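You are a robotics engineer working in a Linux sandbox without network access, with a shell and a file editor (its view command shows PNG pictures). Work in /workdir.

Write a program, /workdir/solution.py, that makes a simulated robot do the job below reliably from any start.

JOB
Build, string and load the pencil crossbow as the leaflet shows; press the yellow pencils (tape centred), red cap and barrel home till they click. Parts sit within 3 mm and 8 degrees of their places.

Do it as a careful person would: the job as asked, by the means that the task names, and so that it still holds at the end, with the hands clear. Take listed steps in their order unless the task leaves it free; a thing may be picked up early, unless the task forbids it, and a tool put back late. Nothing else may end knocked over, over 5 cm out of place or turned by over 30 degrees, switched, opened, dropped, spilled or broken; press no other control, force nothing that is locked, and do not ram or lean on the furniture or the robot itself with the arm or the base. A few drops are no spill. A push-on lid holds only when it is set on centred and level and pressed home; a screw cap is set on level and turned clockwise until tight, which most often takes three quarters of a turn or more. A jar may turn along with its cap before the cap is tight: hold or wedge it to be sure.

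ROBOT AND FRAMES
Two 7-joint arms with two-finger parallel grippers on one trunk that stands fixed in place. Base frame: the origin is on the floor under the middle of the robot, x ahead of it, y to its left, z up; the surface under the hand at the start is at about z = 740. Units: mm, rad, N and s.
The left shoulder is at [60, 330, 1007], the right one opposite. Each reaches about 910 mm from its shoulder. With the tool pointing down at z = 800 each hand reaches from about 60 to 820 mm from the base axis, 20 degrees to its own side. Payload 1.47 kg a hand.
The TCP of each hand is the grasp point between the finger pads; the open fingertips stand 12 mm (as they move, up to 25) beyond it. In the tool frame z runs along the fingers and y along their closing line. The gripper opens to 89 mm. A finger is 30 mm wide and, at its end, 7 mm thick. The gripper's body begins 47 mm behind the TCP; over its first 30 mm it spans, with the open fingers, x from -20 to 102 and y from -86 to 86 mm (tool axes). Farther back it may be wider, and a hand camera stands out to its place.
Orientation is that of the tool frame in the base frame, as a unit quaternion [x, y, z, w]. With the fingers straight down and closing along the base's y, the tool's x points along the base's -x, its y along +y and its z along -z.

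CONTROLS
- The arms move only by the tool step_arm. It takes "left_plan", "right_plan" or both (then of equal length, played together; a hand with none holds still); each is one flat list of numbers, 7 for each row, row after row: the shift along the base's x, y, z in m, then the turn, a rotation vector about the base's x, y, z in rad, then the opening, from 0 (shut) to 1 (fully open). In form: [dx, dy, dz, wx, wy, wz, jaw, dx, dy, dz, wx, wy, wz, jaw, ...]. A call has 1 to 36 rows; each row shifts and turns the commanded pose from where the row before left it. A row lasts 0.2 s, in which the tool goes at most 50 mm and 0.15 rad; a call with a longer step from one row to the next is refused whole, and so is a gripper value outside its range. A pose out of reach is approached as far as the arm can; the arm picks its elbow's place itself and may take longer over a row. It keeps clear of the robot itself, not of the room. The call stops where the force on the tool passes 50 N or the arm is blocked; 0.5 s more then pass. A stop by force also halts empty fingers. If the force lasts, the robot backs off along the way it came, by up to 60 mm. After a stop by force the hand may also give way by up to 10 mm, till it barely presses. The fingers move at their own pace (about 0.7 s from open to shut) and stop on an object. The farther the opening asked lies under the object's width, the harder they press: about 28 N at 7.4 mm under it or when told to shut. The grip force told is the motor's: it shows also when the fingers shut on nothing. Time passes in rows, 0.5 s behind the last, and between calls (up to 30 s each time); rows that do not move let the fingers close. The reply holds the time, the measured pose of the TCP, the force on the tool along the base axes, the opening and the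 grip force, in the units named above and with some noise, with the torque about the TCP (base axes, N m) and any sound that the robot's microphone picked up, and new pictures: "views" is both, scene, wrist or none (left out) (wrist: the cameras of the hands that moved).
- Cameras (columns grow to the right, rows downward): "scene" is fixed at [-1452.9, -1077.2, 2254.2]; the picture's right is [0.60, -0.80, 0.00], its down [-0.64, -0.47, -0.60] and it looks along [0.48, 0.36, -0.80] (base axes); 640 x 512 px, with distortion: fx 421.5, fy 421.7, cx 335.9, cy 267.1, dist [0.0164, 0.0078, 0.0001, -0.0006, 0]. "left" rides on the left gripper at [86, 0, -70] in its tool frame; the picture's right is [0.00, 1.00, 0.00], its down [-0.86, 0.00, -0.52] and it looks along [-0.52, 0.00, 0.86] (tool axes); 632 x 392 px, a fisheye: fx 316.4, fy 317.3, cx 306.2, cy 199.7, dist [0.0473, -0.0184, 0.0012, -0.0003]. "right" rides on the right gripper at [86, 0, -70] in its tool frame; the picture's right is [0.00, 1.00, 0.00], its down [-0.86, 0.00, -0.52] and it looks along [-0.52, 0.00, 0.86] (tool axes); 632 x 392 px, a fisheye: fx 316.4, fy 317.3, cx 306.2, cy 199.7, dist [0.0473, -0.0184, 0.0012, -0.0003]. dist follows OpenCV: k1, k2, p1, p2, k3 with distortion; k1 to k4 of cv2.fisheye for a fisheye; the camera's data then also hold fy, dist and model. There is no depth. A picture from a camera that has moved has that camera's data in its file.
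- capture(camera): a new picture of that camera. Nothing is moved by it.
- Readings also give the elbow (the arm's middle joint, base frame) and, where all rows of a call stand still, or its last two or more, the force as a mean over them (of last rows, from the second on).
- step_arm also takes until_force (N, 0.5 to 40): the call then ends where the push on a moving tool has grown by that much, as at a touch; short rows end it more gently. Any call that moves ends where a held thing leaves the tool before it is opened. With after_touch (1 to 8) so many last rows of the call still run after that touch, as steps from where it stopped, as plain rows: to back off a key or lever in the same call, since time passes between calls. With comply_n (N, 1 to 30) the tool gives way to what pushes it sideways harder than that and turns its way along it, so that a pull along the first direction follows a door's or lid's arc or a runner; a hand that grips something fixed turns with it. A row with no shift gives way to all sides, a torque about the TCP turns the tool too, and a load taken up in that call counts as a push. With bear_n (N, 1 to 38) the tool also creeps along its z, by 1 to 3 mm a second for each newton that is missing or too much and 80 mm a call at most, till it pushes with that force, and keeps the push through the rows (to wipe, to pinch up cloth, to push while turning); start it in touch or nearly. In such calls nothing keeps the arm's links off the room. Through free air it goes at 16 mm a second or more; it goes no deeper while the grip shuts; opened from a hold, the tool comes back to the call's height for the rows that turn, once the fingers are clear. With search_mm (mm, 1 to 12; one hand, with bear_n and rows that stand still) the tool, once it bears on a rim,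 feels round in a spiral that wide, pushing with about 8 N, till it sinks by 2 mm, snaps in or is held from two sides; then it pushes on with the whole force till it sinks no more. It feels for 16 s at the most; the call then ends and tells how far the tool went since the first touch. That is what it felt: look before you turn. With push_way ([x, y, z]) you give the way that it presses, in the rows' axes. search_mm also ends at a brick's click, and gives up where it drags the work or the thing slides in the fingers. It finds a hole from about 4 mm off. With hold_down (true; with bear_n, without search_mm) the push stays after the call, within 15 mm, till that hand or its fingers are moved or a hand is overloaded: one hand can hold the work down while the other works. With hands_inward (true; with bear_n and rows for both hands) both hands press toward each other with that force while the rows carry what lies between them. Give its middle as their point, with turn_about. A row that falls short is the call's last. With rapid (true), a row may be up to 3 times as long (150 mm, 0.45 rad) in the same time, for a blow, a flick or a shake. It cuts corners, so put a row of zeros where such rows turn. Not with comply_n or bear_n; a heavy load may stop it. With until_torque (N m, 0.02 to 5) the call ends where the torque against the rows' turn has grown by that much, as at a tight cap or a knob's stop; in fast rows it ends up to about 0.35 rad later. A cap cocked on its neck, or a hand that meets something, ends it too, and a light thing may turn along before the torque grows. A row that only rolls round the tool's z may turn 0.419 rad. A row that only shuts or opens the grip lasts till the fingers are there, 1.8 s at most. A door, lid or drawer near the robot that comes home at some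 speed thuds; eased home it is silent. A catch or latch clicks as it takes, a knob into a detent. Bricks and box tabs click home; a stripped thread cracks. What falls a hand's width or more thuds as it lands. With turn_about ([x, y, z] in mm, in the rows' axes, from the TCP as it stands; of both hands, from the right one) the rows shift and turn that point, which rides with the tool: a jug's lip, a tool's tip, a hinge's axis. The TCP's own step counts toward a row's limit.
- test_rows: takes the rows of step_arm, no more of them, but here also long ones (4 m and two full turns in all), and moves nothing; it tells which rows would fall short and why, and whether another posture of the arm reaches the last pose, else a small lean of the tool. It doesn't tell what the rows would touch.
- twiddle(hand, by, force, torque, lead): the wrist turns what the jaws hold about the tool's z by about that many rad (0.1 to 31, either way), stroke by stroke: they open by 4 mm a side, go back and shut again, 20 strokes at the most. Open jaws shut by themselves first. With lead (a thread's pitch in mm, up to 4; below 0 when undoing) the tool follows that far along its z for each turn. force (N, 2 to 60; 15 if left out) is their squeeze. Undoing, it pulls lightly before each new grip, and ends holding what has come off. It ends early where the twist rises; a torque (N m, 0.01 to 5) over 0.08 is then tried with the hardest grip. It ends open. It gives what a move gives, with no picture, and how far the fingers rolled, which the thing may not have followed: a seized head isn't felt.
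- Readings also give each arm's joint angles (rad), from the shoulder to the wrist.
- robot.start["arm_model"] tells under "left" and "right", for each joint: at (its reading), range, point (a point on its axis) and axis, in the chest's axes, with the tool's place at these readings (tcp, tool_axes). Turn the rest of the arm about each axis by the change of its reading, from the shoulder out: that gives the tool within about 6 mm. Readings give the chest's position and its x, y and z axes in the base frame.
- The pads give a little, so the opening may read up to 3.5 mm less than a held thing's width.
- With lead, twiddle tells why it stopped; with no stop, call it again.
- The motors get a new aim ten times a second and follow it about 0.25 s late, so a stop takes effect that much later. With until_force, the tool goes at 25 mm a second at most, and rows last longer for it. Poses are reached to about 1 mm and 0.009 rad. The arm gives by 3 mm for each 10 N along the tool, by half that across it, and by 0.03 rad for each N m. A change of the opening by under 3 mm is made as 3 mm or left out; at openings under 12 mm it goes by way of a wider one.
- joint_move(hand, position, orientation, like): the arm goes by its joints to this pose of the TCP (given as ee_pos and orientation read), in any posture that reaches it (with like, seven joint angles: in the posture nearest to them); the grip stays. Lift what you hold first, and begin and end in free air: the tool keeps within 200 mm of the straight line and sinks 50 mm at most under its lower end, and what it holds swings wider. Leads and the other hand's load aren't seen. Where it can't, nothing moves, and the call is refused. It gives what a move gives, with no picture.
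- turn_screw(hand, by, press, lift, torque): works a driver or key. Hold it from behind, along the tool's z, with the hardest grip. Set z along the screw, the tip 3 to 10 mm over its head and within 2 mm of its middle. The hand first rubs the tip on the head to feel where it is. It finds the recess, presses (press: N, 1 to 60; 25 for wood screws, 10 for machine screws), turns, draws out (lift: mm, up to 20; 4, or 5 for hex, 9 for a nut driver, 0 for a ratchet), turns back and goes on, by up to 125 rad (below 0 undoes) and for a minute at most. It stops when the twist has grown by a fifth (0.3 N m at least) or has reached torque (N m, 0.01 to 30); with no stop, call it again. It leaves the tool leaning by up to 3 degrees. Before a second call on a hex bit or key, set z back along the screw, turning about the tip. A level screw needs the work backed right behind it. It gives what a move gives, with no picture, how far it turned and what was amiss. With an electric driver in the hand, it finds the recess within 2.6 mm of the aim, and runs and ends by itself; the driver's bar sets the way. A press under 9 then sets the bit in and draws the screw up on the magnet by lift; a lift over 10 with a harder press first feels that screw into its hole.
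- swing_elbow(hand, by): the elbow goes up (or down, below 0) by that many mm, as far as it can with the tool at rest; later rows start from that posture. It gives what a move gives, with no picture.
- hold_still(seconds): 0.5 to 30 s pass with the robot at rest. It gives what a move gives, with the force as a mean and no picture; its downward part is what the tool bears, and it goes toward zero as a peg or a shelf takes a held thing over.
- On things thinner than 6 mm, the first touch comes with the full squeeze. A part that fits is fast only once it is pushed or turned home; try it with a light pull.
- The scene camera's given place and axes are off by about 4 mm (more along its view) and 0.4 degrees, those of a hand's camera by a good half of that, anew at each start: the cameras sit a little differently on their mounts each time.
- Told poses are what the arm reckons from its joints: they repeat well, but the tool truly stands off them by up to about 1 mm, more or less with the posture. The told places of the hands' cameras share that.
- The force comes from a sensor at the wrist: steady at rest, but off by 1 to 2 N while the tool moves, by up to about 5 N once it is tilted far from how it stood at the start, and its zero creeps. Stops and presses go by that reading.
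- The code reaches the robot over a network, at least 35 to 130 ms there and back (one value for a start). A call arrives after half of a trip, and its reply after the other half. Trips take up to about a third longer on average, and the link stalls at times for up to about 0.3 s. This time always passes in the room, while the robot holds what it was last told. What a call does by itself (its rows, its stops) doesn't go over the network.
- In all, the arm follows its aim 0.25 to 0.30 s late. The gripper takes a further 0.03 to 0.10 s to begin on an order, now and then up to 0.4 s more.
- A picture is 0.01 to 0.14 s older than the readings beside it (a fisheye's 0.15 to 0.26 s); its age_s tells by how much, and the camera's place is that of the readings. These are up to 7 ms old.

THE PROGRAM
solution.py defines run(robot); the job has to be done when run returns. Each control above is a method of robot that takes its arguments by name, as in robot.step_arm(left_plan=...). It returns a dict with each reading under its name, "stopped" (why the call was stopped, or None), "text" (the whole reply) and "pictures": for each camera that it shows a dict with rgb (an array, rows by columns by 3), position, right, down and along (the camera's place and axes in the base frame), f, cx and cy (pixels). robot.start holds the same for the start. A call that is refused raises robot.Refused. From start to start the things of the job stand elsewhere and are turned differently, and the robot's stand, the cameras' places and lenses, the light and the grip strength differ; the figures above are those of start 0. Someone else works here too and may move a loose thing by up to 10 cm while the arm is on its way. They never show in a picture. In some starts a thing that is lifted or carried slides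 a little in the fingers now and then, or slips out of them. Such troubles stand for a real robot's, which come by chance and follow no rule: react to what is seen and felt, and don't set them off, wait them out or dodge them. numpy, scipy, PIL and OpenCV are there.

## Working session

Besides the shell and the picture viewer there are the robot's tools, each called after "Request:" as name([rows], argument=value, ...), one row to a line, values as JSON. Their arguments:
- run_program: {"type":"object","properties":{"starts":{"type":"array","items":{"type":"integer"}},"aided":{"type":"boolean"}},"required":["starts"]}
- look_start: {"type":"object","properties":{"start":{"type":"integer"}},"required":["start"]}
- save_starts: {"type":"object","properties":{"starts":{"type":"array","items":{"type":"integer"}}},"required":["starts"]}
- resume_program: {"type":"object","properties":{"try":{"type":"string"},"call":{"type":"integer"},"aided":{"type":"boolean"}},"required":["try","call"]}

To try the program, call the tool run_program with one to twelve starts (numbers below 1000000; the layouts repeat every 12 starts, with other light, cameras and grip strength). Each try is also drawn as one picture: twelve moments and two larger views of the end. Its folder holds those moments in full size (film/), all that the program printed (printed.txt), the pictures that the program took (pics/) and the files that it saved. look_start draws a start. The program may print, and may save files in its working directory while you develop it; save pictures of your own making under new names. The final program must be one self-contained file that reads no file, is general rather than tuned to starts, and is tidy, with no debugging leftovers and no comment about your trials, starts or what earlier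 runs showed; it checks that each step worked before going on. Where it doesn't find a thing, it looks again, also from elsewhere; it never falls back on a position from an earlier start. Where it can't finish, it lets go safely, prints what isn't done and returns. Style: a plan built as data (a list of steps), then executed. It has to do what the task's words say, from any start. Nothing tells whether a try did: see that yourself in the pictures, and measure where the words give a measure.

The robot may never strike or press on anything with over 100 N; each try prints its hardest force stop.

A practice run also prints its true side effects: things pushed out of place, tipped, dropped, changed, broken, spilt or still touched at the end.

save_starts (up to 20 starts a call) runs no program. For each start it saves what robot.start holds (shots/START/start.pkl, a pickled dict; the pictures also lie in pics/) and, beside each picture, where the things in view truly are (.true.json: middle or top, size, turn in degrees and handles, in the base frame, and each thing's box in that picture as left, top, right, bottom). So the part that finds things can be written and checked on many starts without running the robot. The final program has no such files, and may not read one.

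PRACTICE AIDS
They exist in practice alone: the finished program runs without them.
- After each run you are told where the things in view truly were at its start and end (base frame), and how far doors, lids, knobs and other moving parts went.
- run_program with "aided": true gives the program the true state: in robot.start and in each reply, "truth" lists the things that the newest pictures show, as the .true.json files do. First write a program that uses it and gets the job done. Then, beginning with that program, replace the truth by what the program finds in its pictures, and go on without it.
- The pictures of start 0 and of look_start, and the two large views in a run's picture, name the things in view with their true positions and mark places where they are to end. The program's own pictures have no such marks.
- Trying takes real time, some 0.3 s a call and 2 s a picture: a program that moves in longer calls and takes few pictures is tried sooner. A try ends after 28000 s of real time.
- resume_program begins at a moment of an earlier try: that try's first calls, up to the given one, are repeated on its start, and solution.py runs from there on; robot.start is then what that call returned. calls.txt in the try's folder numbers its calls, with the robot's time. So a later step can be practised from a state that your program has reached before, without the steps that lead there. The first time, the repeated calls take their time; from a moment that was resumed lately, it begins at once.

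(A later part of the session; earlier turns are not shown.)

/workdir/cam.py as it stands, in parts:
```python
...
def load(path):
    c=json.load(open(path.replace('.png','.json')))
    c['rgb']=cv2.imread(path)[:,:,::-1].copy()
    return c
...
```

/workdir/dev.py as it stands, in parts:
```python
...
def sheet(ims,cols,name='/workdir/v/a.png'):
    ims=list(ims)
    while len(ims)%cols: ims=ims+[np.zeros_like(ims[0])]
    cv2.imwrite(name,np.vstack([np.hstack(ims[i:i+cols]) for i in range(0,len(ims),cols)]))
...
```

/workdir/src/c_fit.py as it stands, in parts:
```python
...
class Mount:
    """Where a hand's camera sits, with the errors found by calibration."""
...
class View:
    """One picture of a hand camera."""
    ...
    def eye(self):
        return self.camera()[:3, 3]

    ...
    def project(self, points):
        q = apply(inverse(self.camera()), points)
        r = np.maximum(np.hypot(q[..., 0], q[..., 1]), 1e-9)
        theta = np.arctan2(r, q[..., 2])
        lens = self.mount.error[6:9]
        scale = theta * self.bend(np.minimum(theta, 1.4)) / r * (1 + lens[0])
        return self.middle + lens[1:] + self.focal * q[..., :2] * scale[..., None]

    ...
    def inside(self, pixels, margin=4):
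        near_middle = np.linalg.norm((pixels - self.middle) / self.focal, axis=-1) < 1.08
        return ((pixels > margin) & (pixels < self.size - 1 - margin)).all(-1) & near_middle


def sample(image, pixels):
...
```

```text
truly, at the start (base frame, mm): crossbow jig middle [622.0, 65.0, 774.0], turned -89.0 degrees; stock pencil middle [633.0, 360.0, 765.0], turned 10.0 degrees; stock pencil middle [640.0, 321.0, 765.0], turned 10.0 degrees; cross saddle middle [781.0, -32.0, 750.0], turned 25.0 degrees; wound band middle [528.0, -211.0, 755.0], turned -11.0 degrees; wound band middle [581.0, -189.0, 755.0], turned -94.0 degrees; banded clothes peg middle [634.0, -353.0, 750.0], turned -180.0 degrees; string tip middle [626.0, -81.0, 751.0], turned -23.0 degrees; string tip middle [552.0, -74.0, 753.0], turned -10.0 degrees; eraser-tipped dart middle [581.0, 270.0, 766.0], turned -170.0 degrees; taped pencil middle [618.0, 439.0, 765.0], turned -80.0 degrees; taped pencil middle [626.0, 400.0, 765.0], turned -80.0 degrees; cross cap middle [677.0, -189.0, 757.0], turned 40.0 degrees; short barrel middle [706.0, 291.0, 765.0], turned 10.0 degrees; bowstring middle [589.0, -61.0, 760.0]; clip board middle [575.0, -204.0, 750.0], turned -94.0 degrees
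truly, at the end (base frame, mm): crossbow jig middle [622.0, 65.0, 774.0], turned -89.0 degrees; stock pencil middle [633.0, 360.0, 765.0], turned 10.0 degrees; stock pencil middle [640.0, 321.0, 765.0], turned 10.0 degrees; cross saddle middle [781.0, -32.0, 750.0], turned 25.0 degrees; wound band middle [528.0, -211.0, 755.0], turned -11.0 degrees; wound band middle [581.0, -189.0, 755.0], turned -94.0 degrees; banded clothes peg middle [634.0, -353.0, 750.0], turned -180.0 degrees; string tip middle [626.0, -81.0, 751.0], turned -23.0 degrees; string tip middle [552.0, -74.0, 753.0], turned -10.0 degrees; eraser-tipped dart middle [581.0, 270.0, 766.0], turned -170.0 degrees; taped pencil middle [618.0, 439.0, 765.0], turned -80.0 degrees; taped pencil middle [626.0, 400.0, 765.0], turned -80.0 degrees; cross cap middle [677.0, -189.0, 757.0], turned 40.0 degrees; short barrel middle [706.0, 291.0, 765.0], turned 10.0 degrees; pencil board middle [623.0, 358.0, 753.0], turned -80.0 degrees
d as far as the arm can': 'row 3 (row 3: joint 1 at its end (1 is at the shoulder); short by 16.0 mm and 0.052 rad)', "right joints allow a turn about the tool's z of": [5.76, -0.175]}
   # 33 40.0 {'right hand out of reach, approached as far as the arm can': 'row 1 (row 1: joint 1 at its end (1 is at the shoulder); short by 18.0 mm and 0.0 rad)', "right joints allow a turn about the tool's z of": [5.76, -0.175]}
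   # 35 42.4 {"right joints allow a turn about the tool's z of": [6.283, -0.524]}
   # 37 44.2 {"right joints allow a turn about the tool's z of": [5.934, -0.698]}
   # 39 46.9 {"right joints allow a turn about the tool's z of": [5.76, -0.698]}
   # 41 48.8 {"right joints allow a turn about the tool's z of": [6.109, -0.349]}
   # 43 50.5 {"right joints allow a turn about the tool's z of": [5.934, -0.698]}
   # 45 53.1 {"right joints allow a turn about the tool's z of": [5.585, -0.524]}
   # 47 55.1 {"right joints allow a turn about the tool's z of": [5.76, -0.349]}
   # 49 56.7 {"right joints allow a turn about the tool's z of": [6.109, -0.524]}
   # 51 60.3 {"right joints allow a turn about the tool's z of": [5.585, -0.524]}
   # 53 62.0 {"right joints allow a turn about the tool's z of": [5.934, -0.175]}
   # 55 63.6 {"right joints allow a turn about the tool's z of": [5.76, -0.524]}
   # 57 66.2 {"right joints allow a turn about the tool's z of": [5.585, -0.698]}
   # 59 68.2 {"right joints allow a turn about the tool's z of": [5.934, -0.349]}
   # 61 69.8 {"right joints allow a turn about the tool's z of": [5.934, -0.524]}
   # 63 72.6 {"right joints allow a turn about the tool's z of": [5.76, -0.349]}
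   # 65 74.6 {"right joints allow a turn about the tool's z of": [5.934, -0.175]}
   # 67 76.2 {"right joints allow a turn about the tool's z of": [5.934, -0.524]}
   # 69 80.0 {"right joints allow a turn about the tool's z of": [6.283, -1.047]}
   # 70 83.9 {"left joints allow a turn about the tool's z of": [0.349, -6.283]}
   # 72 85.7 {"left joints allow a turn about the tool's z of": [0.698, -6.283]}
   # 74 88.3 {"left joints allow a turn about the tool's z of": [1.222, -5.411]}
   # 76 90.7 {"left joints allow a turn about the tool's z of": [2.269, -4.538]}
   # 78 94.3 {"left joints allow a turn about the tool's z of": [0.175, -6.283]}
   # 80 96.8 {"left joints allow a turn about the tool's z of": [0.524, -6.109]}
   # 82 100.2 {"left joints allow a turn about the tool's z of": [0.873, -6.283]}
real 120.17732858657837 sim 100.2 calls 82

start 6: the program ran to its end; ended at 102 s after 82 calls; force stops 0; side effects: none; picture: runs/008_start6/film.png
truly, at the start (base frame, mm): crossbow jig middle [482.0, 93.0, 774.0], turned -91.0 degrees; stock pencil middle [485.0, 366.0, 765.0], turned 7.0 degrees; stock pencil middle [490.0, 327.0, 765.0], turned 7.0 degrees; cross saddle middle [431.0, -72.0, 755.0], turned -92.0 degrees; wound band middle [357.0, 76.0, 746.0], turned 101.0 degrees; wound band middle [436.0, -179.0, 755.0], turned -93.0 degrees; banded clothes peg middle [517.0, -216.0, 763.0], turned 68.0 degrees; string tip middle [369.0, -90.0, 766.0], turned 132.0 degrees; string tip middle [355.0, -235.0, 763.0], turned 129.0 degrees; eraser-tipped dart middle [430.0, 279.0, 766.0], turned -173.0 degrees; taped pencil middle [475.0, 446.0, 765.0], turned -83.0 degrees; taped pencil middle [480.0, 406.0, 765.0], turned -83.0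 degrees; cross cap middle [677.0, -305.0, 748.0], turned -110.0 degrees; short barrel middle [555.0, 294.0, 765.0], turned 7.0 degrees; bowstring middle [362.0, -162.0, 775.0]; clip board middle [431.0, -193.0, 750.0], turned -93.0 degrees
truly, at the end (base frame, mm): crossbow jig middle [482.0, 92.0, 774.0], turned -91.0 degrees; stock pencil middle [485.0, 366.0, 765.0], turned 7.0 degrees; stock pencil middle [490.0, 327.0, 765.0], turned 7.0 degrees; cross saddle middle [431.0, -72.0, 755.0], turned -92.0 degrees; wound band middle [357.0, 76.0, 746.0], turned 101.0 degrees; wound band middle [436.0, -179.0, 755.0], turned -93.0 degrees; banded clothes peg middle [517.0, -216.0, 763.0], turned 68.0 degrees; string tip middle [369.0, -90.0, 766.0], turned 132.0 degrees; string tip middle [355.0, -235.0, 763.0], turned 129.0 degrees; eraser-tipped dart middle [430.0, 279.0, 766.0], turned -173.0 degrees; taped pencil middle [475.0, 446.0, 765.0], turned -83.0 degrees; taped pencil middle [480.0, 406.0, 765.0], turned -83.0 degrees; cross cap middle [677.0, -305.0, 748.0], turned -110.0 degrees; short barrel middle [555.0, 294.0, 765.0], turned 7.0 degrees; pencil board middle [475.0, 365.0, 753.0], turned -83.0 degrees; bowstring middle [362.0, -162.0, 775.0]
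396]}
   # 25 33.5 {"right joints allow a turn about the tool's z of": [4.538, -2.094]}
   # 27 37.6 {"right joints allow a turn about the tool's z of": [6.109, -0.698]}
   # 29 39.5 {"right joints allow a turn about the tool's z of": [6.283, -0.349]}
   # 31 41.0 {"right joints allow a turn about the tool's z of": [6.109, -0.698]}
   # 33 43.1 {"right joints allow a turn about the tool's z of": [5.934, -0.873]}
   # 35 45.0 {"right joints allow a turn about the tool's z of": [6.283, -0.524]}
   # 37 46.5 {"right joints allow a turn about the tool's z of": [6.109, -0.698]}
   # 39 48.8 {"right joints allow a turn about the tool's z of": [6.109, -0.698]}
   # 41 50.7 {"right joints allow a turn about the tool's z of": [6.283, -0.349]}
   # 43 52.2 {"right joints allow a turn about the tool's z of": [6.109, -0.698]}
   # 45 55.1 {"right joints allow a turn about the tool's z of": [5.934, -0.873]}
   # 47 57.6 {"right joints allow a turn about the tool's z of": [6.283, -0.524]}
   # 49 59.1 {"right joints allow a turn about the tool's z of": [6.109, -0.698]}
   # 51 61.5 {"right joints allow a turn about the tool's z of": [5.934, -0.873]}
   # 53 63.2 {"right joints allow a turn about the tool's z of": [6.283, -0.524]}
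   # 55 64.7 {"right joints allow a turn about the tool's z of": [6.109, -0.698]}
   # 57 68.3 {"right joints allow a turn about the tool's z of": [6.283, -0.349]}
   # 59 70.0 {"right joints allow a turn about the tool's z of": [6.283, -0.175]}
   # 61 72.3 {"right joints allow a turn about the tool's z of": [6.283, -0.524]}
   # 63 75.8 {"right joints allow a turn about the tool's z of": [6.283, -1.047]}
   # 64 79.2 {"left joints allow a turn about the tool's z of": [0.524, -6.109]}
   # 66 80.9 {"left joints allow a turn about the tool's z of": [0.698, -6.109]}
   # 68 83.6 {"left joints allow a turn about the tool's z of": [1.396, -5.411]}
   # 70 85.9 {"left joints allow a turn about the tool's z of": [2.443, -4.363]}
   # 72 91.0 {"left joints allow a turn about the tool's z of": [0.524, -6.283]}
   # 74 92.7 {"left joints allow a turn about the tool's z of": [0.873, -5.934]}
   # 76 94.2 {"left joints allow a turn about the tool's z of": [0.698, -6.109]}
   # 78 97.8 {"left joints allow a turn about the tool's z of": [0.524, -6.283]}
   # 80 99.5 {"left joints allow a turn about the tool's z of": [0.873, -5.934]}
   # 82 102.2 {"left joints allow a turn about the tool's z of": [0.873, -6.283]}
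real 126.14357709884644 sim 102.2 calls 82

start 7: the program ran to its end; ended at 113 s after 85 calls; force stops 0; side effects: none; picture: runs/008_start7/film.png
truly, at the start (base frame, mm): crossbow jig middle [444.0, 185.0, 774.0], turned -85.0 degrees; stock pencil middle [449.0, 474.0, 765.0], turned -6.0 degrees; stock pencil middle [445.0, 434.0, 765.0], turned -6.0 degrees; cross saddle middle [506.0, -165.0, 759.0], turned -63.0 degrees; wound band middle [266.0, 1.0, 746.0], turned -93.0 degrees; wound band middle [429.0, -76.0, 755.0], turned -92.0 degrees; banded clothes peg middle [364.0, -260.0, 754.0], turned -32.0 degrees; string tip middle [562.0, 81.0, 752.0], turned 5.0 degrees; string tip middle [547.0, 51.0, 748.0], turned -37.0 degrees; eraser-tipped dart middle [374.0, 402.0, 766.0], turned 174.0 degrees; taped pencil middle [459.0, 553.0, 765.0], turned -96.0 degrees; taped pencil middle [454.0, 514.0, 765.0], turned -96.0 degrees; cross cap middle [607.0, 248.0, 748.0], turned -153.0 degrees; short barrel middle [500.0, 387.0, 765.0], turned -6.0 degrees; pencil board middle [440.0, 475.0, 753.0], turned -96.0 degrees; clip board middle [424.0, -91.0, 750.0], turned -92.0 degrees
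truly, at the end (base frame, mm): crossbow jig middle [444.0, 185.0, 774.0], turned -85.0 degrees; stock pencil middle [449.0, 474.0, 765.0], turned -6.0 degrees; stock pencil middle [445.0, 434.0, 765.0], turned -6.0 degrees; cross saddle middle [506.0, -165.0, 759.0], turned -63.0 degrees; wound band middle [266.0, 1.0, 746.0], turned -93.0 degrees; wound band middle [429.0, -76.0, 755.0], turned -92.0 degrees; banded clothes peg middle [364.0, -260.0, 754.0], turned -32.0 degrees; string tip middle [562.0, 81.0, 752.0], turned 5.0 degrees; string tip middle [547.0, 51.0, 748.0], turned -37.0 degrees; eraser-tipped dart middle [374.0, 402.0, 766.0], turned 174.0 degrees; taped pencil middle [459.0, 553.0, 765.0], turned -96.0 degrees; taped pencil middle [454.0, 514.0, 765.0], turned -96.0 degrees; cross cap middle [607.0, 248.0, 748.0], turned -153.0 degrees; short barrel middle [500.0, 387.0, 765.0], turned -6.0 degrees; pencil board middle [440.0, 475.0, 753.0], turned -96.0 degrees
its end (1 is at the shoulder); short by 38.0 mm and 0.017 rad)', "right joints allow a turn about the tool's z of": [6.283, 0.0]}
   # 45 50.1 {"right joints allow a turn about the tool's z of": [5.934, -0.873]}
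   # 47 51.7 {"right joints allow a turn about the tool's z of": [6.283, -0.524]}
   # 49 53.1 {"right joints allow a turn about the tool's z of": [6.109, -0.698]}
   # 51 56.8 {"right joints allow a turn about the tool's z of": [6.283, 0.0]}
   # 53 57.6 {'right hand out of reach, approached as far as the arm can': 'row 1 (row 1: joint 3, 7 at its end (1 is at the shoulder); short by 21.0 mm and 0.017 rad)', "right joints allow a turn about the tool's z of": [6.283, 0.0]}
   # 55 58.5 {'right hand out of reach, approached as far as the arm can': 'row 1 (row 1: joint 3, 7 at its end (1 is at the shoulder); short by 23.0 mm and 0.017 rad)', "right joints allow a turn about the tool's z of": [6.283, 0.0]}
   # 57 66.3 {"right joints allow a turn about the tool's z of": [2.269, -4.887]}
   # 58 71.1 {"right joints allow a turn about the tool's z of": [0.0, -6.283]}
   # 59 74.1 {"left joints allow a turn about the tool's z of": [6.109, -0.698]}
   # 61 75.8 {"left joints allow a turn about the tool's z of": [5.236, -0.873]}
   # 63 78.1 {'left hand out of reach, approached as far as the arm can': 'row 8 (row 8: joint 7 at its end (1 is at the shoulder); short by 11.0 mm and 0.122 rad)', "left joints allow a turn about the tool's z of": [6.109, 0.0]}
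   # 65 86.0 {"left joints allow a turn about the tool's z of": [2.094, -4.712]}
   # 66 87.6 {"left joints allow a turn about the tool's z of": [1.571, -5.236]}
   # 68 95.4 {"left joints allow a turn about the tool's z of": [5.411, -0.524]}
   # 69 96.6 {"left joints allow a turn about the tool's z of": [5.411, -0.698]}
   # 71 98.3 {"left joints allow a turn about the tool's z of": [5.585, -0.349]}
   # 73 99.8 {"left joints allow a turn about the tool's z of": [5.411, -0.524]}
   # 75 102.8 {"left joints allow a turn about the tool's z of": [5.411, -0.698]}
   # 77 104.5 {"left joints allow a turn about the tool's z of": [5.585, -0.349]}
   # 79 105.9 {"left joints allow a turn about the tool's z of": [5.411, -0.698]}
   # 81 109.2 {"left joints allow a turn about the tool's z of": [5.934, -1.047]}
   # 83 111.0 {"left joints allow a turn about the tool's z of": [6.283, -0.524]}
   # 85 113.3 {"left joints allow a turn about the tool's z of": [6.283, -1.92]}
real 124.17461204528809 sim 113.3 calls 85

start 8: the program ran to its end; ended at 120 s after 84 calls; force stops 0; side effects: none; picture: runs/008_start8/film.png
truly, at the start (base frame, mm): crossbow jig middle [394.0, 36.0, 774.0], turned -97.0 degrees; stock pencil middle [394.0, 326.0, 765.0], turned 5.0 degrees; stock pencil middle [397.0, 286.0, 765.0], turned 5.0 degrees; cross saddle middle [403.0, -379.0, 756.0], turned -106.0 degrees; wound band middle [553.0, 83.0, 746.0], turned -82.0 degrees; wound band middle [396.0, -246.0, 755.0], turned -92.0 degrees; banded clothes peg middle [292.0, -184.0, 763.0], turned 158.0 degrees; string tip middle [340.0, -236.0, 767.0], turned -149.0 degrees; string tip middle [313.0, -251.0, 765.0], turned 147.0 degrees; eraser-tipped dart middle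 [334.0, 240.0, 766.0], turned -175.0 degrees; taped pencil middle [387.0, 405.0, 765.0], turned -85.0 degrees; taped pencil middle [390.0, 366.0, 765.0], turned -85.0 degrees; cross cap middle [504.0, -180.0, 757.0], turned 164.0 degrees; short barrel middle [460.0, 250.0, 765.0], turned 5.0 degrees; clip board middle [391.0, -261.0, 750.0], turned -92.0 degrees; bowstring middle [330.0, -254.0, 758.0]
truly, at the end (base frame, mm): crossbow jig middle [394.0, 36.0, 774.0], turned -97.0 degrees; stock pencil middle [394.0, 326.0, 765.0], turned 5.0 degrees; stock pencil middle [397.0, 286.0, 765.0], turned 5.0 degrees; cross saddle middle [403.0, -379.0, 756.0], turned -106.0 degrees; wound band middle [553.0, 83.0, 746.0], turned -82.0 degrees; wound band middle [396.0, -246.0, 755.0], turned -92.0 degrees; banded clothes peg middle [292.0, -184.0, 763.0], turned 158.0 degrees; string tip middle [340.0, -236.0, 767.0], turned -149.0 degrees; string tip middle [313.0, -251.0, 765.0], turned 147.0 degrees; eraser-tipped dart middle [334.0, 240.0, 766.0], turned -175.0 degrees; taped pencil middle [387.0, 405.0, 765.0], turned -85.0 degrees; taped pencil middle [390.0, 366.0, 765.0], turned -85.0 degrees; cross cap middle [504.0, -180.0, 757.0], turned 164.0 degrees; short barrel middle [460.0, 250.0, 765.0], turned 5.0 degrees; pencil board middle [384.0, 325.0, 753.0], turned -85.0 degrees; bowstring middle [330.0, -254.0, 758.0]
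 1 (row 1: joint 3, 7 at its end (1 is at the shoulder); short by 13.0 mm and 0.017 rad)', "right joints allow a turn about the tool's z of": [6.283, 0.0], 'the left forearm leant on something, up to 25 N': '', 'hardest press of base, trunk or arm so far': '43 N', 'stops so far': 1}
   # 63 82.7 {"right joints allow a turn about the tool's z of": [2.094, -5.236], 'the left forearm leant on something, up to 24 N': '', 'hardest press of base, trunk or arm so far': '43 N', 'stops so far': 1}
   # 64 86.9 {"right joints allow a turn about the tool's z of": [0.0, -6.283], 'the left forearm leant on something, up to 24 N': '', 'hardest press of base, trunk or arm so far': '43 N', 'stops so far': 1}
   # 65 90.8 {"left joints allow a turn about the tool's z of": [0.524, -6.109], 'the left forearm leant on something, up to 20 N': '', 'hardest press of base, trunk or arm so far': '43 N', 'stops so far': 1}
   # 67 92.6 {"left joints allow a turn about the tool's z of": [0.698, -6.109], 'hardest press of base, trunk or arm so far': '43 N', 'stops so far': 1}
   # 69 95.4 {"left joints allow a turn about the tool's z of": [1.396, -5.236], 'hardest press of base, trunk or arm so far': '43 N', 'stops so far': 1}
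   # 71 97.8 {"left joints allow a turn about the tool's z of": [2.443, -4.363], 'hardest press of base, trunk or arm so far': '43 N', 'stops so far': 1}
   # 73 105.8 {"left joints allow a turn about the tool's z of": [6.283, -0.349], 'hardest press of base, trunk or arm so far': '43 N', 'stops so far': 1}
   # 74 107.7 {"left joints allow a turn about the tool's z of": [6.283, -0.524], 'hardest press of base, trunk or arm so far': '43 N', 'stops so far': 1}
   # 76 109.6 {"left joints allow a turn about the tool's z of": [6.283, -0.349], 'hardest press of base, trunk or arm so far': '43 N', 'stops so far': 1}
   # 78 111.3 {"left joints allow a turn about the tool's z of": [6.283, -0.524], 'hardest press of base, trunk or arm so far': '43 N', 'stops so far': 1}
   # 80 115.2 {"left joints allow a turn about the tool's z of": [5.934, -0.873], 'hardest press of base, trunk or arm so far': '43 N', 'stops so far': 1}
   # 82 117.0 {"left joints allow a turn about the tool's z of": [6.283, -0.524], 'hardest press of base, trunk or arm so far': '43 N', 'stops so far': 1}
   # 84 120.0 {"left joints allow a turn about the tool's z of": [5.585, -1.92], 'hardest press of base, trunk or arm so far': '43 N', 'stops so far': 1}
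real 127.11438202857971 sim 120.0 calls 84

start 9: the program ran to its end; ended at 103 s after 83 calls; force stops 0; side effects: none; picture: runs/008_start9/film.png
truly, at the start (base frame, mm): crossbow jig middle [481.0, 129.0, 774.0], turned -83.0 degrees; stock pencil middle [468.0, 427.0, 765.0], turned 8.0 degrees; stock pencil middle [474.0, 387.0, 765.0], turned 8.0 degrees; cross saddle middle [646.0, 34.0, 750.0], turned 79.0 degrees; wound band middle [410.0, -318.0, 746.0], turned -127.0 degrees; wound band middle [455.0, -138.0, 755.0], turned -90.0 degrees; banded clothes peg middle [304.0, 12.0, 754.0], turned -125.0 degrees; string tip middle [651.0, -227.0, 751.0], turned 15.0 degrees; string tip middle [553.0, -239.0, 763.0], turned 61.0 degrees; eraser-tipped dart middle [414.0, 338.0, 766.0], turned -172.0 degrees; taped pencil middle [457.0, 506.0, 765.0], turned -82.0 degrees; taped pencil middle [463.0, 466.0, 765.0], turned -82.0 degrees; cross cap middle [574.0, -293.0, 750.0], turned -56.0 degrees; short barrel middle [539.0, 355.0, 765.0], turned 8.0 degrees; clip board middle [450.0, -153.0, 750.0], turned -90.0 degrees; pencil board middle [459.0, 425.0, 753.0], turned -82.0 degrees
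truly, at the end (base frame, mm): crossbow jig middle [481.0, 129.0, 774.0], turned -83.0 degrees; stock pencil middle [468.0, 427.0, 765.0], turned 8.0 degrees; stock pencil middle [474.0, 387.0, 765.0], turned 8.0 degrees; cross saddle middle [646.0, 34.0, 750.0], turned 79.0 degrees; wound band middle [410.0, -318.0, 746.0], turned -127.0 degrees; wound band middle [455.0, -138.0, 755.0], turned -90.0 degrees; banded clothes peg middle [304.0, 12.0, 754.0], turned -125.0 degrees; string tip middle [651.0, -227.0, 751.0], turned 15.0 degrees; string tip middle [553.0, -239.0, 763.0], turned 61.0 degrees; eraser-tipped dart middle [414.0, 338.0, 766.0], turned -172.0 degrees; taped pencil middle [457.0, 506.0, 765.0], turned -82.0 degrees; taped pencil middle [463.0, 466.0, 765.0], turned -82.0 degrees; cross cap middle [574.0, -293.0, 750.0], turned -56.0 degrees; short barrel middle [539.0, 355.0, 765.0], turned 8.0 degrees; pencil board middle [459.0, 425.0, 753.0], turned -82.0 degrees; clip board middle [450.0, -153.0, 750.0], turned -90.0 degrees
t of reach, approached as far as the arm can': 'row 2 (row 2: joint 3, 7 at its end (1 is at the shoulder); short by 31.0 mm and 0.017 rad)', "right joints allow a turn about the tool's z of": [6.283, 0.0]}
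   # 43 50.8 {'right hand out of reach, approached as far as the arm can': 'row 2 (row 2: joint 3, 7 at its end (1 is at the shoulder); short by 35.0 mm and 0.035 rad)', "right joints allow a turn about the tool's z of": [6.283, 0.0]}
   # 45 53.8 {"right joints allow a turn about the tool's z of": [6.283, 0.0]}
   # 47 54.8 {'right hand out of reach, approached as far as the arm can': 'row 2 (row 2: joint 3, 7 at its end (1 is at the shoulder); short by 31.0 mm and 0.017 rad)', "right joints allow a turn about the tool's z of": [6.283, 0.0]}
   # 49 55.9 {'right hand out of reach, approached as far as the arm can': 'row 2 (row 2: joint 3, 7 at its end (1 is at the shoulder); short by 35.0 mm and 0.017 rad)', "right joints allow a turn about the tool's z of": [6.283, 0.0]}
   # 51 60.2 {"right joints allow a turn about the tool's z of": [6.283, -0.349]}
   # 53 62.0 {"right joints allow a turn about the tool's z of": [6.283, -0.175]}
   # 55 63.4 {"right joints allow a turn about the tool's z of": [6.283, -0.524]}
   # 57 65.8 {"right joints allow a turn about the tool's z of": [6.283, -0.698]}
   # 59 67.6 {"right joints allow a turn about the tool's z of": [6.283, -0.349]}
   # 61 69.0 {"right joints allow a turn about the tool's z of": [6.283, -0.524]}
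   # 63 71.0 {"right joints allow a turn about the tool's z of": [6.283, -0.698]}
   # 65 72.8 {"right joints allow a turn about the tool's z of": [6.283, -0.349]}
   # 67 74.2 {"right joints allow a turn about the tool's z of": [6.283, -0.524]}
   # 69 77.7 {"right joints allow a turn about the tool's z of": [6.283, -1.047]}
   # 70 80.8 {"left joints allow a turn about the tool's z of": [0.524, -6.109]}
   # 72 82.5 {"left joints allow a turn about the tool's z of": [0.698, -6.109]}
   # 74 85.1 {"left joints allow a turn about the tool's z of": [1.396, -5.236]}
   # 76 87.3 {"left joints allow a turn about the tool's z of": [2.443, -4.363]}
   # 78 95.1 {"left joints allow a turn about the tool's z of": [5.411, -1.396]}
   # 79 97.1 {"left joints allow a turn about the tool's z of": [6.283, 0.0]}
   # 81 100.7 {"left joints allow a turn about the tool's z of": [6.283, -0.349]}
   # 83 103.1 {"left joints allow a turn about the tool's z of": [5.585, -1.92]}
real 122.91684174537659 sim 103.1 calls 83

start 10: the program ran to its end; ended at 108 s after 83 calls; force stops 0; side effects: none; picture: runs/008_start10/film.png
truly, at the start (base frame, mm): crossbow jig middle [476.0, 135.0, 774.0], turned -88.0 degrees; stock pencil middle [479.0, 429.0, 765.0], turned 12.0 degrees; stock pencil middle [487.0, 390.0, 765.0], turned 12.0 degrees; cross saddle middle [290.0, -185.0, 759.0], turned 113.0 degrees; wound band middle [378.0, -338.0, 746.0], turned 87.0 degrees; wound band middle [434.0, -128.0, 755.0], turned -88.0 degrees; banded clothes peg middle [634.0, -228.0, 754.0], turned 80.0 degrees; string tip middle [588.0, -70.0, 763.0], turned -113.0 degrees; string tip middle [573.0, -159.0, 763.0], turned 171.0 degrees; eraser-tipped dart middle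 [431.0, 336.0, 766.0], turned -168.0 degrees; taped pencil middle [462.0, 507.0, 765.0], turned -78.0 degrees; taped pencil middle [470.0, 468.0, 765.0], turned -78.0 degrees; cross cap middle [309.0, -261.0, 753.0], turned -157.0 degrees; short barrel middle [555.0, 362.0, 765.0], turned 12.0 degrees; clip board middle [429.0, -144.0, 750.0], turned -88.0 degrees; bowstring middle [555.0, -105.0, 764.0]
truly, at the end (base frame, mm): crossbow jig middle [476.0, 135.0, 774.0], turned -88.0 degrees; stock pencil middle [479.0, 429.0, 765.0], turned 12.0 degrees; stock pencil middle [487.0, 390.0, 765.0], turned 12.0 degrees; cross saddle middle [290.0, -185.0, 759.0], turned 113.0 degrees; wound band middle [378.0, -338.0, 746.0], turned 87.0 degrees; wound band middle [434.0, -128.0, 755.0], turned -88.0 degrees; banded clothes peg middle [634.0, -228.0, 754.0], turned 80.0 degrees; string tip middle [588.0, -70.0, 763.0], turned -113.0 degrees; string tip middle [573.0, -159.0, 763.0], turned 171.0 degrees; eraser-tipped dart middle [431.0, 336.0, 766.0], turned -168.0 degrees; taped pencil middle [462.0, 507.0, 765.0], turned -78.0 degrees; taped pencil middle [470.0, 468.0, 765.0], turned -78.0 degrees; cross cap middle [309.0, -261.0, 753.0], turned -157.0 degrees; short barrel middle [555.0, 362.0, 765.0], turned 12.0 degrees; pencil board middle [469.0, 427.0, 753.0], turned -78.0 degrees; clip board middle [429.0, -144.0, 750.0], turned -88.0 degrees
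538, -2.094]}
   # 27 38.2 {"right joints allow a turn about the tool's z of": [6.283, 0.0]}
   # 29 39.9 {"right joints allow a turn about the tool's z of": [6.283, -0.524]}
   # 31 41.5 {"right joints allow a turn about the tool's z of": [6.283, -0.698]}
   # 33 44.2 {"right joints allow a turn about the tool's z of": [5.934, -0.873]}
   # 35 46.0 {"right joints allow a turn about the tool's z of": [6.283, -0.524]}
   # 37 47.5 {"right joints allow a turn about the tool's z of": [6.283, -0.698]}
   # 39 50.9 {"right joints allow a turn about the tool's z of": [6.283, 0.0]}
   # 41 52.8 {"right joints allow a turn about the tool's z of": [6.283, -0.524]}
   # 43 54.4 {"right joints allow a turn about the tool's z of": [6.109, -0.698]}
   # 45 57.7 {"right joints allow a turn about the tool's z of": [6.283, -0.524]}
   # 47 59.6 {"right joints allow a turn about the tool's z of": [6.283, -0.175]}
   # 49 61.1 {"right joints allow a turn about the tool's z of": [6.283, -0.524]}
   # 51 64.3 {"right joints allow a turn about the tool's z of": [6.283, -0.524]}
   # 53 66.0 {"right joints allow a turn about the tool's z of": [6.283, -0.175]}
   # 55 67.6 {"right joints allow a turn about the tool's z of": [6.283, -0.524]}
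   # 57 69.8 {"right joints allow a turn about the tool's z of": [6.283, -0.524]}
   # 59 71.6 {"right joints allow a turn about the tool's z of": [6.283, -0.349]}
   # 61 73.1 {"right joints allow a turn about the tool's z of": [6.283, -0.524]}
   # 63 76.1 {"right joints allow a turn about the tool's z of": [5.934, -0.873]}
   # 65 77.8 {"right joints allow a turn about the tool's z of": [6.283, -0.524]}
   # 67 80.2 {"right joints allow a turn about the tool's z of": [0.0, -0.873]}
   # 69 83.0 {"right joints allow a turn about the tool's z of": [6.283, -1.047]}
   # 70 86.2 {"left joints allow a turn about the tool's z of": [0.524, -6.109]}
   # 72 88.0 {"left joints allow a turn about the tool's z of": [0.698, -6.109]}
   # 74 90.5 {"left joints allow a turn about the tool's z of": [1.396, -5.236]}
   # 76 92.8 {"left joints allow a turn about the tool's z of": [2.443, -4.363]}
   # 78 100.8 {"left joints allow a turn about the tool's z of": [5.411, -0.698]}
   # 79 102.8 {"left joints allow a turn about the tool's z of": [6.283, 0.0]}
   # 81 105.3 {"left joints allow a turn about the tool's z of": [6.283, -0.349]}
   # 83 108.0 {"left joints allow a turn about the tool's z of": [5.585, -1.92]}
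real 125.2945556640625 sim 108.0 calls 83

start 11: the program ran to its end; ended at 103 s after 83 calls; force stops 0; side effects: none; picture: runs/008_start11/film.png
truly, at the start (base frame, mm): crossbow jig middle [415.0, 72.0, 774.0], turned -90.0 degrees; stock pencil middle [406.0, 356.0, 765.0], turned 14.0 degrees; stock pencil middle [416.0, 317.0, 765.0], turned 14.0 degrees; cross saddle middle [565.0, 37.0, 750.0], turned -160.0 degrees; wound band middle [259.0, 42.0, 746.0], turned 103.0 degrees; wound band middle [400.0, -193.0, 755.0], turned -90.0 degrees; banded clothes peg middle [336.0, -309.0, 763.0], turned 174.0 degrees; string tip middle [381.0, -163.0, 763.0], turned 20.0 degrees; string tip middle [395.0, -107.0, 765.0], turned 132.0 degrees; eraser-tipped dart middle [362.0, 262.0, 766.0], turned -166.0 degrees; taped pencil middle [387.0, 433.0, 765.0], turned -76.0 degrees; taped pencil middle [396.0, 395.0, 765.0], turned -76.0 degrees; cross cap middle [653.0, -225.0, 748.0], turned -166.0 degrees; short barrel middle [485.0, 292.0, 765.0], turned 14.0 degrees; pencil board middle [397.0, 353.0, 753.0], turned -76.0 degrees; bowstring middle [398.0, -115.0, 760.0]
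truly, at the end (base frame, mm): crossbow jig middle [415.0, 72.0, 774.0], turned -90.0 degrees; stock pencil middle [406.0, 356.0, 765.0], turned 14.0 degrees; stock pencil middle [416.0, 317.0, 765.0], turned 14.0 degrees; cross saddle middle [565.0, 37.0, 750.0], turned -160.0 degrees; wound band middle [259.0, 42.0, 746.0], turned 103.0 degrees; wound band middle [400.0, -193.0, 755.0], turned -90.0 degrees; banded clothes peg middle [336.0, -309.0, 763.0], turned 174.0 degrees; string tip middle [381.0, -163.0, 763.0], turned 20.0 degrees; string tip middle [395.0, -107.0, 765.0], turned 132.0 degrees; eraser-tipped dart middle [362.0, 262.0, 766.0], turned -166.0 degrees; taped pencil middle [387.0, 433.0, 765.0], turned -76.0 degrees; taped pencil middle [396.0, 395.0, 765.0], turned -76.0 degrees; cross cap middle [653.0, -225.0, 748.0], turned -166.0 degrees; short barrel middle [485.0, 292.0, 765.0], turned 14.0 degrees; pencil board middle [397.0, 353.0, 753.0], turned -76.0 degrees; clip board middle [395.0, -208.0, 750.0], turned -90.0 degrees
9]}
   # 27 36.3 {"right joints allow a turn about the tool's z of": [6.283, -0.349]}
   # 29 38.0 {"right joints allow a turn about the tool's z of": [6.283, -0.175]}
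   # 31 39.4 {"right joints allow a turn about the tool's z of": [6.283, -0.524]}
   # 33 43.0 {"right joints allow a turn about the tool's z of": [5.934, -0.698]}
   # 35 44.6 {"right joints allow a turn about the tool's z of": [6.283, -0.524]}
   # 37 46.0 {"right joints allow a turn about the tool's z of": [6.109, -0.698]}
   # 39 49.0 {"right joints allow a turn about the tool's z of": [5.934, -0.873]}
   # 41 50.8 {"right joints allow a turn about the tool's z of": [6.283, -0.524]}
   # 43 52.3 {"right joints allow a turn about the tool's z of": [6.109, -0.698]}
   # 45 54.5 {"right joints allow a turn about the tool's z of": [5.934, -0.873]}
   # 47 56.3 {"right joints allow a turn about the tool's z of": [6.283, -0.524]}
   # 49 57.7 {"right joints allow a turn about the tool's z of": [6.109, -0.698]}
   # 51 60.6 {"right joints allow a turn about the tool's z of": [5.934, -0.873]}
   # 53 62.2 {"right joints allow a turn about the tool's z of": [6.283, -0.524]}
   # 55 63.6 {"right joints allow a turn about the tool's z of": [6.109, -0.698]}
   # 57 66.1 {"right joints allow a turn about the tool's z of": [5.934, -0.873]}
   # 59 67.8 {"right joints allow a turn about the tool's z of": [6.283, -0.524]}
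   # 61 69.3 {"right joints allow a turn about the tool's z of": [6.109, -0.698]}
   # 63 72.3 {"right joints allow a turn about the tool's z of": [6.283, -0.524]}
   # 65 73.9 {"right joints allow a turn about the tool's z of": [6.283, -0.175]}
   # 67 75.3 {"right joints allow a turn about the tool's z of": [6.283, -0.524]}
   # 69 78.8 {"right joints allow a turn about the tool's z of": [6.283, -1.047]}
   # 70 82.4 {"left joints allow a turn about the tool's z of": [0.524, -6.109]}
   # 72 84.1 {"left joints allow a turn about the tool's z of": [0.698, -6.109]}
   # 74 86.5 {"left joints allow a turn about the tool's z of": [1.396, -5.236]}
   # 76 88.7 {"left joints allow a turn about the tool's z of": [2.443, -4.363]}
   # 78 96.6 {"left joints allow a turn about the tool's z of": [5.411, -1.571]}
   # 79 98.5 {"left joints allow a turn about the tool's z of": [5.934, -0.873]}
   # 81 100.2 {"left joints allow a turn about the tool's z of": [6.283, -0.524]}
   # 83 102.8 {"left joints allow a turn about the tool's z of": [6.283, -1.92]}
real 122.82593607902527 sim 102.8 calls 83
```

```bash
cd /workdir; ls runs; tail -qn 3 runs/0{08,09,1*}_*/printed.txt | cut -c1-250
```

```text
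002_start0
003_start0
004_start0
005_start0
007_start0
008_start0
008_start1
008_start10
008_start11
008_start2
008_start3
008_start4
008_start5
008_start6
008_start7
008_start8
008_start9
   # 81 98.2 {"left joints allow a turn about the tool's z of": [0.873, -5.934]}
   # 83 100.5 {"left joints allow a turn about the tool's z of": [0.873, -6.283]}
real 119.74587392807007 sim 100.5 calls 83
   # 80 95.5 {"left joints allow a turn about the tool's z of": [0.698, -5.934]}
   # 82 100.0 {'stopped': 'stopped in row 11 (left hand): the arm was blocked; the commanded pose is now the measured one', "left joints allow a turn about the tool's z of": [0.873, -6.283], 'the left forearm leant on something, up to 34 N': '', 'sto
real 115.92079496383667 sim 100.0 calls 82
   # 81 105.3 {"left joints allow a turn about the tool's z of": [6.283, -0.349]}
   # 83 108.0 {"left joints allow a turn about the tool's z of": [5.585, -1.92]}
real 125.2945556640625 sim 108.0 calls 83
   # 81 100.2 {"left joints allow a turn about the tool's z of": [6.283, -0.524]}
   # 83 102.8 {"left joints allow a turn about the tool's z of": [6.283, -1.92]}
real 122.82593607902527 sim 102.8 calls 83
   # 80 95.1 {"left joints allow a turn about the tool's z of": [0.873, -5.934], 'the left forearm leant on something, up to 15 N': '', 'stops so far': 1}
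   # 82 97.9 {'stopped': 'stopped in row 7 (left hand): the arm was blocked (forearm on something outside); the commanded pose is now the measured one', "left joints allow a turn about the tool's z of": [0.873, -6.109], 'the left forearm leant on som
real 115.30240511894226 sim 97.9 calls 82
   # 80 92.0 {"left joints allow a turn about the tool's z of": [0.873, -5.934]}
   # 82 94.7 {"left joints allow a turn about the tool's z of": [0.873, -6.283]}
real 119.77791428565979 sim 94.7 calls 82
   # 81 95.6 {"left joints allow a turn about the tool's z of": [6.283, -0.349]}
   # 83 98.1 {"left joints allow a turn about the tool's z of": [6.283, -1.92]}
real 122.44061183929443 sim 98.1 calls 83
   # 80 96.8 {"left joints allow a turn about the tool's z of": [0.524, -6.109]}
   # 82 100.2 {"left joints allow a turn about the tool's z of": [0.873, -6.283]}
real 120.17732858657837 sim 100.2 calls 82
   # 80 99.5 {"left joints allow a turn about the tool's z of": [0.873, -5.934]}
   # 82 102.2 {"left joints allow a turn about the tool's z of": [0.873, -6.283]}
real 126.14357709884644 sim 102.2 calls 82
   # 83 111.0 {"left joints allow a turn about the tool's z of": [6.283, -0.524]}
   # 85 113.3 {"left joints allow a turn about the tool's z of": [6.283, -1.92]}
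real 124.17461204528809 sim 113.3 calls 85
   # 82 117.0 {"left joints allow a turn about the tool's z of": [6.283, -0.524], 'hardest press of base, trunk or arm so far': '43 N', 'stops so far': 1}
   # 84 120.0 {"left joints allow a turn about the tool's z of": [5.585, -1.92], 'hardest press of base, trunk or arm so far': '43 N', 'stops so far': 1}
real 127.11438202857971 sim 120.0 calls 84
   # 81 100.7 {"left joints allow a turn about the tool's z of": [6.283, -0.349]}
   # 83 103.1 {"left joints allow a turn about the tool's z of": [5.585, -1.92]}
real 122.91684174537659 sim 103.1 calls 83tail: cannot open 'runs/009_*/printed.txt' for reading: No such file or directory
tail: cannot open 'runs/01*_*/printed.txt' for reading: No such file or directory
```

View /workdir/runs/008_start8/film.png

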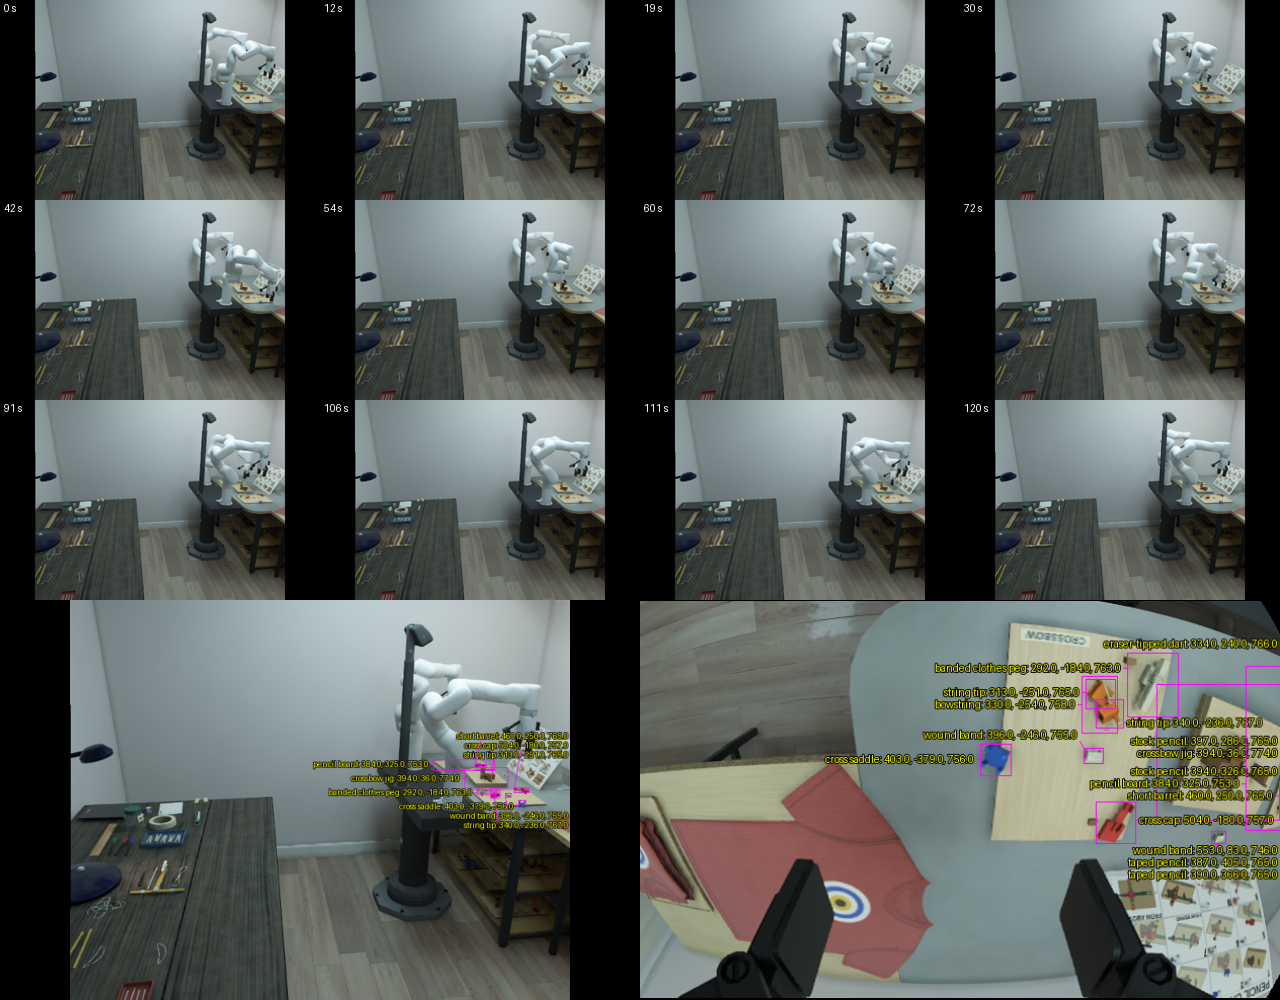

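```bash
cd /workdir; for s in 0 1 2 3 4 5 6 7 8 9 10 11; do echo "$s: $(grep -c leant runs/008_start$s/printed.txt) $(grep -m1 leant runs/008_start$s/printed.txt | cut -c1-170)"; done; python - <<'E'
import pickle,numpy as np
for s in range(12):
    d=pickle.load(open(f'shots/{s}/start.pkl','rb'))
    c=d['pictures']['scene']
    print(s,d['left_ee_pos'],d['left_elbow'],d['right_ee_pos'],d['right_elbow'],np.round(c['position']),np.round(c['along'],2))
E
```

```text
0: 0 
1: 1    # 82 100.0 {'stopped': 'stopped in row 11 (left hand): the arm was blocked; the commanded pose is now the measured one', "left joints allow a turn about the tool's z o
2: 35    # 10 13.5 {'stopped': 'stopped in row 6 (left hand): the arm was blocked; the commanded pose is now the measured one', "left joints allow a turn about the tool's z of"
3: 0 
4: 0 
5: 0 
6: 0 
7: 0 
8: 30    # 10 14.2 {'stopped': 'stopped in row 6 (left hand): the arm was blocked; the commanded pose is now the measured one', "left joints allow a turn about the tool's z of"
9: 0 
10: 0 
11: 0 
0 [443.0, 297.7, 1041.1] [53.0, 469.1, 1270.0] [437.7, -150.2, 994.2] [93.9, -397.0, 1295.1] [-1453. -1077.  2254.] [ 0.48  0.36 -0.8 ]
1 [380.1, 94.4, 1086.6] [47.8, 361.0, 1303.1] [406.5, -221.4, 1092.0] [68.1, -470.9, 1269.1] [ -695. -2114.  1282.] [ 0.11  0.96 -0.25]
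2 [445.9, 123.9, 1058.7] [73.0, 333.0, 1304.0] [418.4, -271.2, 1057.7] [87.9, -526.9, 1228.1] [-1017. -2455.  1557.] [ 0.25  0.9  -0.34]
3 [472.2, 250.2, 1008.5] [100.9, 462.0, 1270.8] [423.5, -185.3, 1029.9] [82.8, -443.1, 1281.1] [ -355. -2082.  1460.] [-0.02  0.94 -0.34]
4 [426.2, 180.5, 1039.5] [41.0, 362.9, 1302.0] [416.2, -203.7, 1053.0] [77.0, -461.1, 1273.9] [ -100. -1605.  1776.] [-0.15  0.78 -0.6 ]
5 [436.1, 154.8, 999.8] [58.9, 346.0, 1304.0] [446.0, -233.3, 1090.6] [126.9, -496.9, 1244.2] [ -430. -1736.  1445.] [ 0.02  0.89 -0.46]
6 [427.8, 175.7, 1064.6] [42.8, 361.0, 1302.9] [419.5, -195.7, 1088.3] [79.9, -448.0, 1279.9] [ -962. -2382.  1688.] [ 0.24  0.89 -0.4 ]
7 [487.0, 391.1, 990.6] [95.9, 229.9, 1285.0] [502.3, -95.8, 1033.8] [128.1, -302.1, 1295.9] [ -525. -1418.  1898.] [ 0.03  0.7  -0.71]
8 [375.9, 111.0, 1085.6] [50.0, 385.1, 1299.0] [470.2, -306.3, 999.1] [72.1, -455.0, 1277.1] [ -849. -2483.  1635.] [ 0.14  0.92 -0.37]
9 [422.4, 189.2, 1040.0] [35.1, 367.8, 1301.2] [364.8, -142.4, 1095.5] [34.0, -407.2, 1293.0] [ -228. -1798.  2087.] [-0.08  0.74 -0.66]
10 [429.0, 173.2, 1037.7] [45.0, 359.0, 1303.0] [403.5, -226.5, 1041.6] [64.0, -484.1, 1262.1] [ -667. -2440.  1535.] [ 0.1   0.94 -0.32]
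11 [453.5, 209.1, 1022.5] [78.9, 413.1, 1292.0] [414.6, -205.4, 1064.0] [75.0, -461.9, 1273.9] [-1251. -2390.  1374.] [ 0.33  0.91 -0.26]
```

```bash
cd /workdir; cat >> dev.py <<'E'
def loadk(f,mounts=None):
    d=pickle.load(open(f,'rb')); v=View.__new__(View)
    mounts={} if mounts is None else mounts
    if d['hand'] not in mounts:
        m=Mount.__new__(Mount); m.told=d['told']; m.error=d['merr'].copy(); mounts[d['hand']]=m
    v.mount=mounts[d['hand']]
    for k in ('hand','rgb','focal','middle','dist','reading','error','opening'): setattr(v,k,d[k])
    v.smooth=cv2.GaussianBlur(v.rgb.astype(np.float32),(0,0),0.7); v.size=np.array(v.rgb.shape[1::-1]); v.maps={}; v.raw=d; v.tag=f[:-4].split('_')[-1]; v.file=f
    return v
def loadrun(d,pat='*'):
    m={}; return [loadk(f,m) for f in sorted(glob.glob(f'/workdir/runs/{d}/k_*_{pat}.pkl'))]
def truth(s):
    th={}
    for f in glob.glob(f'/workdir/shots/{s%12}/pics/*.true.json'):
        for t in json.load(open(f))['things']: th[(t['name'],tuple(t['centre']))]=t
    return list(th.values())
E
cat > q.py <<'E'
from dev import *
ims=[]
for s in (0,1,2,5,8,11):
    vs=loadrun(f'008_start{s}','survey')
    xs=np.arange(1150,50,-2.5); ys=np.arange(950,-650,-2.5)
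    Y,X=np.meshgrid(ys,xs); P=np.dstack([X,Y,np.full_like(X,742)])
    best=np.full(X.shape,1e9); out=np.zeros(X.shape+(3,),np.uint8)
    for v in vs:
        px=v.project(P); ok=v.inside(px)&~((px[...,1]>250)&(np.abs(np.abs(px[...,0]-v.middle[0])-140)<75))
        d=np.linalg.norm(P-v.eye(),axis=2)+1e9*~ok; u=d<best; out[u]=sample(v.rgb,px)[u]; best[u]=d[u]
    im=np.ascontiguousarray(out[...,::-1])
    for y in range(-600,901,100): cv2.putText(im,str(y//100),(int((950-y)/2.5)-4,435),0,.4,(0,0,255)); cv2.line(im,(int((950-y)/2.5),415),(int((950-y)/2.5),422),(0,0,255))
    for x in range(100,1101,100): cv2.putText(im,str(x//100),(2,int((1150-x)/2.5)+4),0,.4,(0,0,255))
    cv2.putText(im,str(s),(600,25),0,.8,(0,0,255),2); ims.append(im)
sheet(ims,2)
E
python q.py
```

```text
(no output)
```

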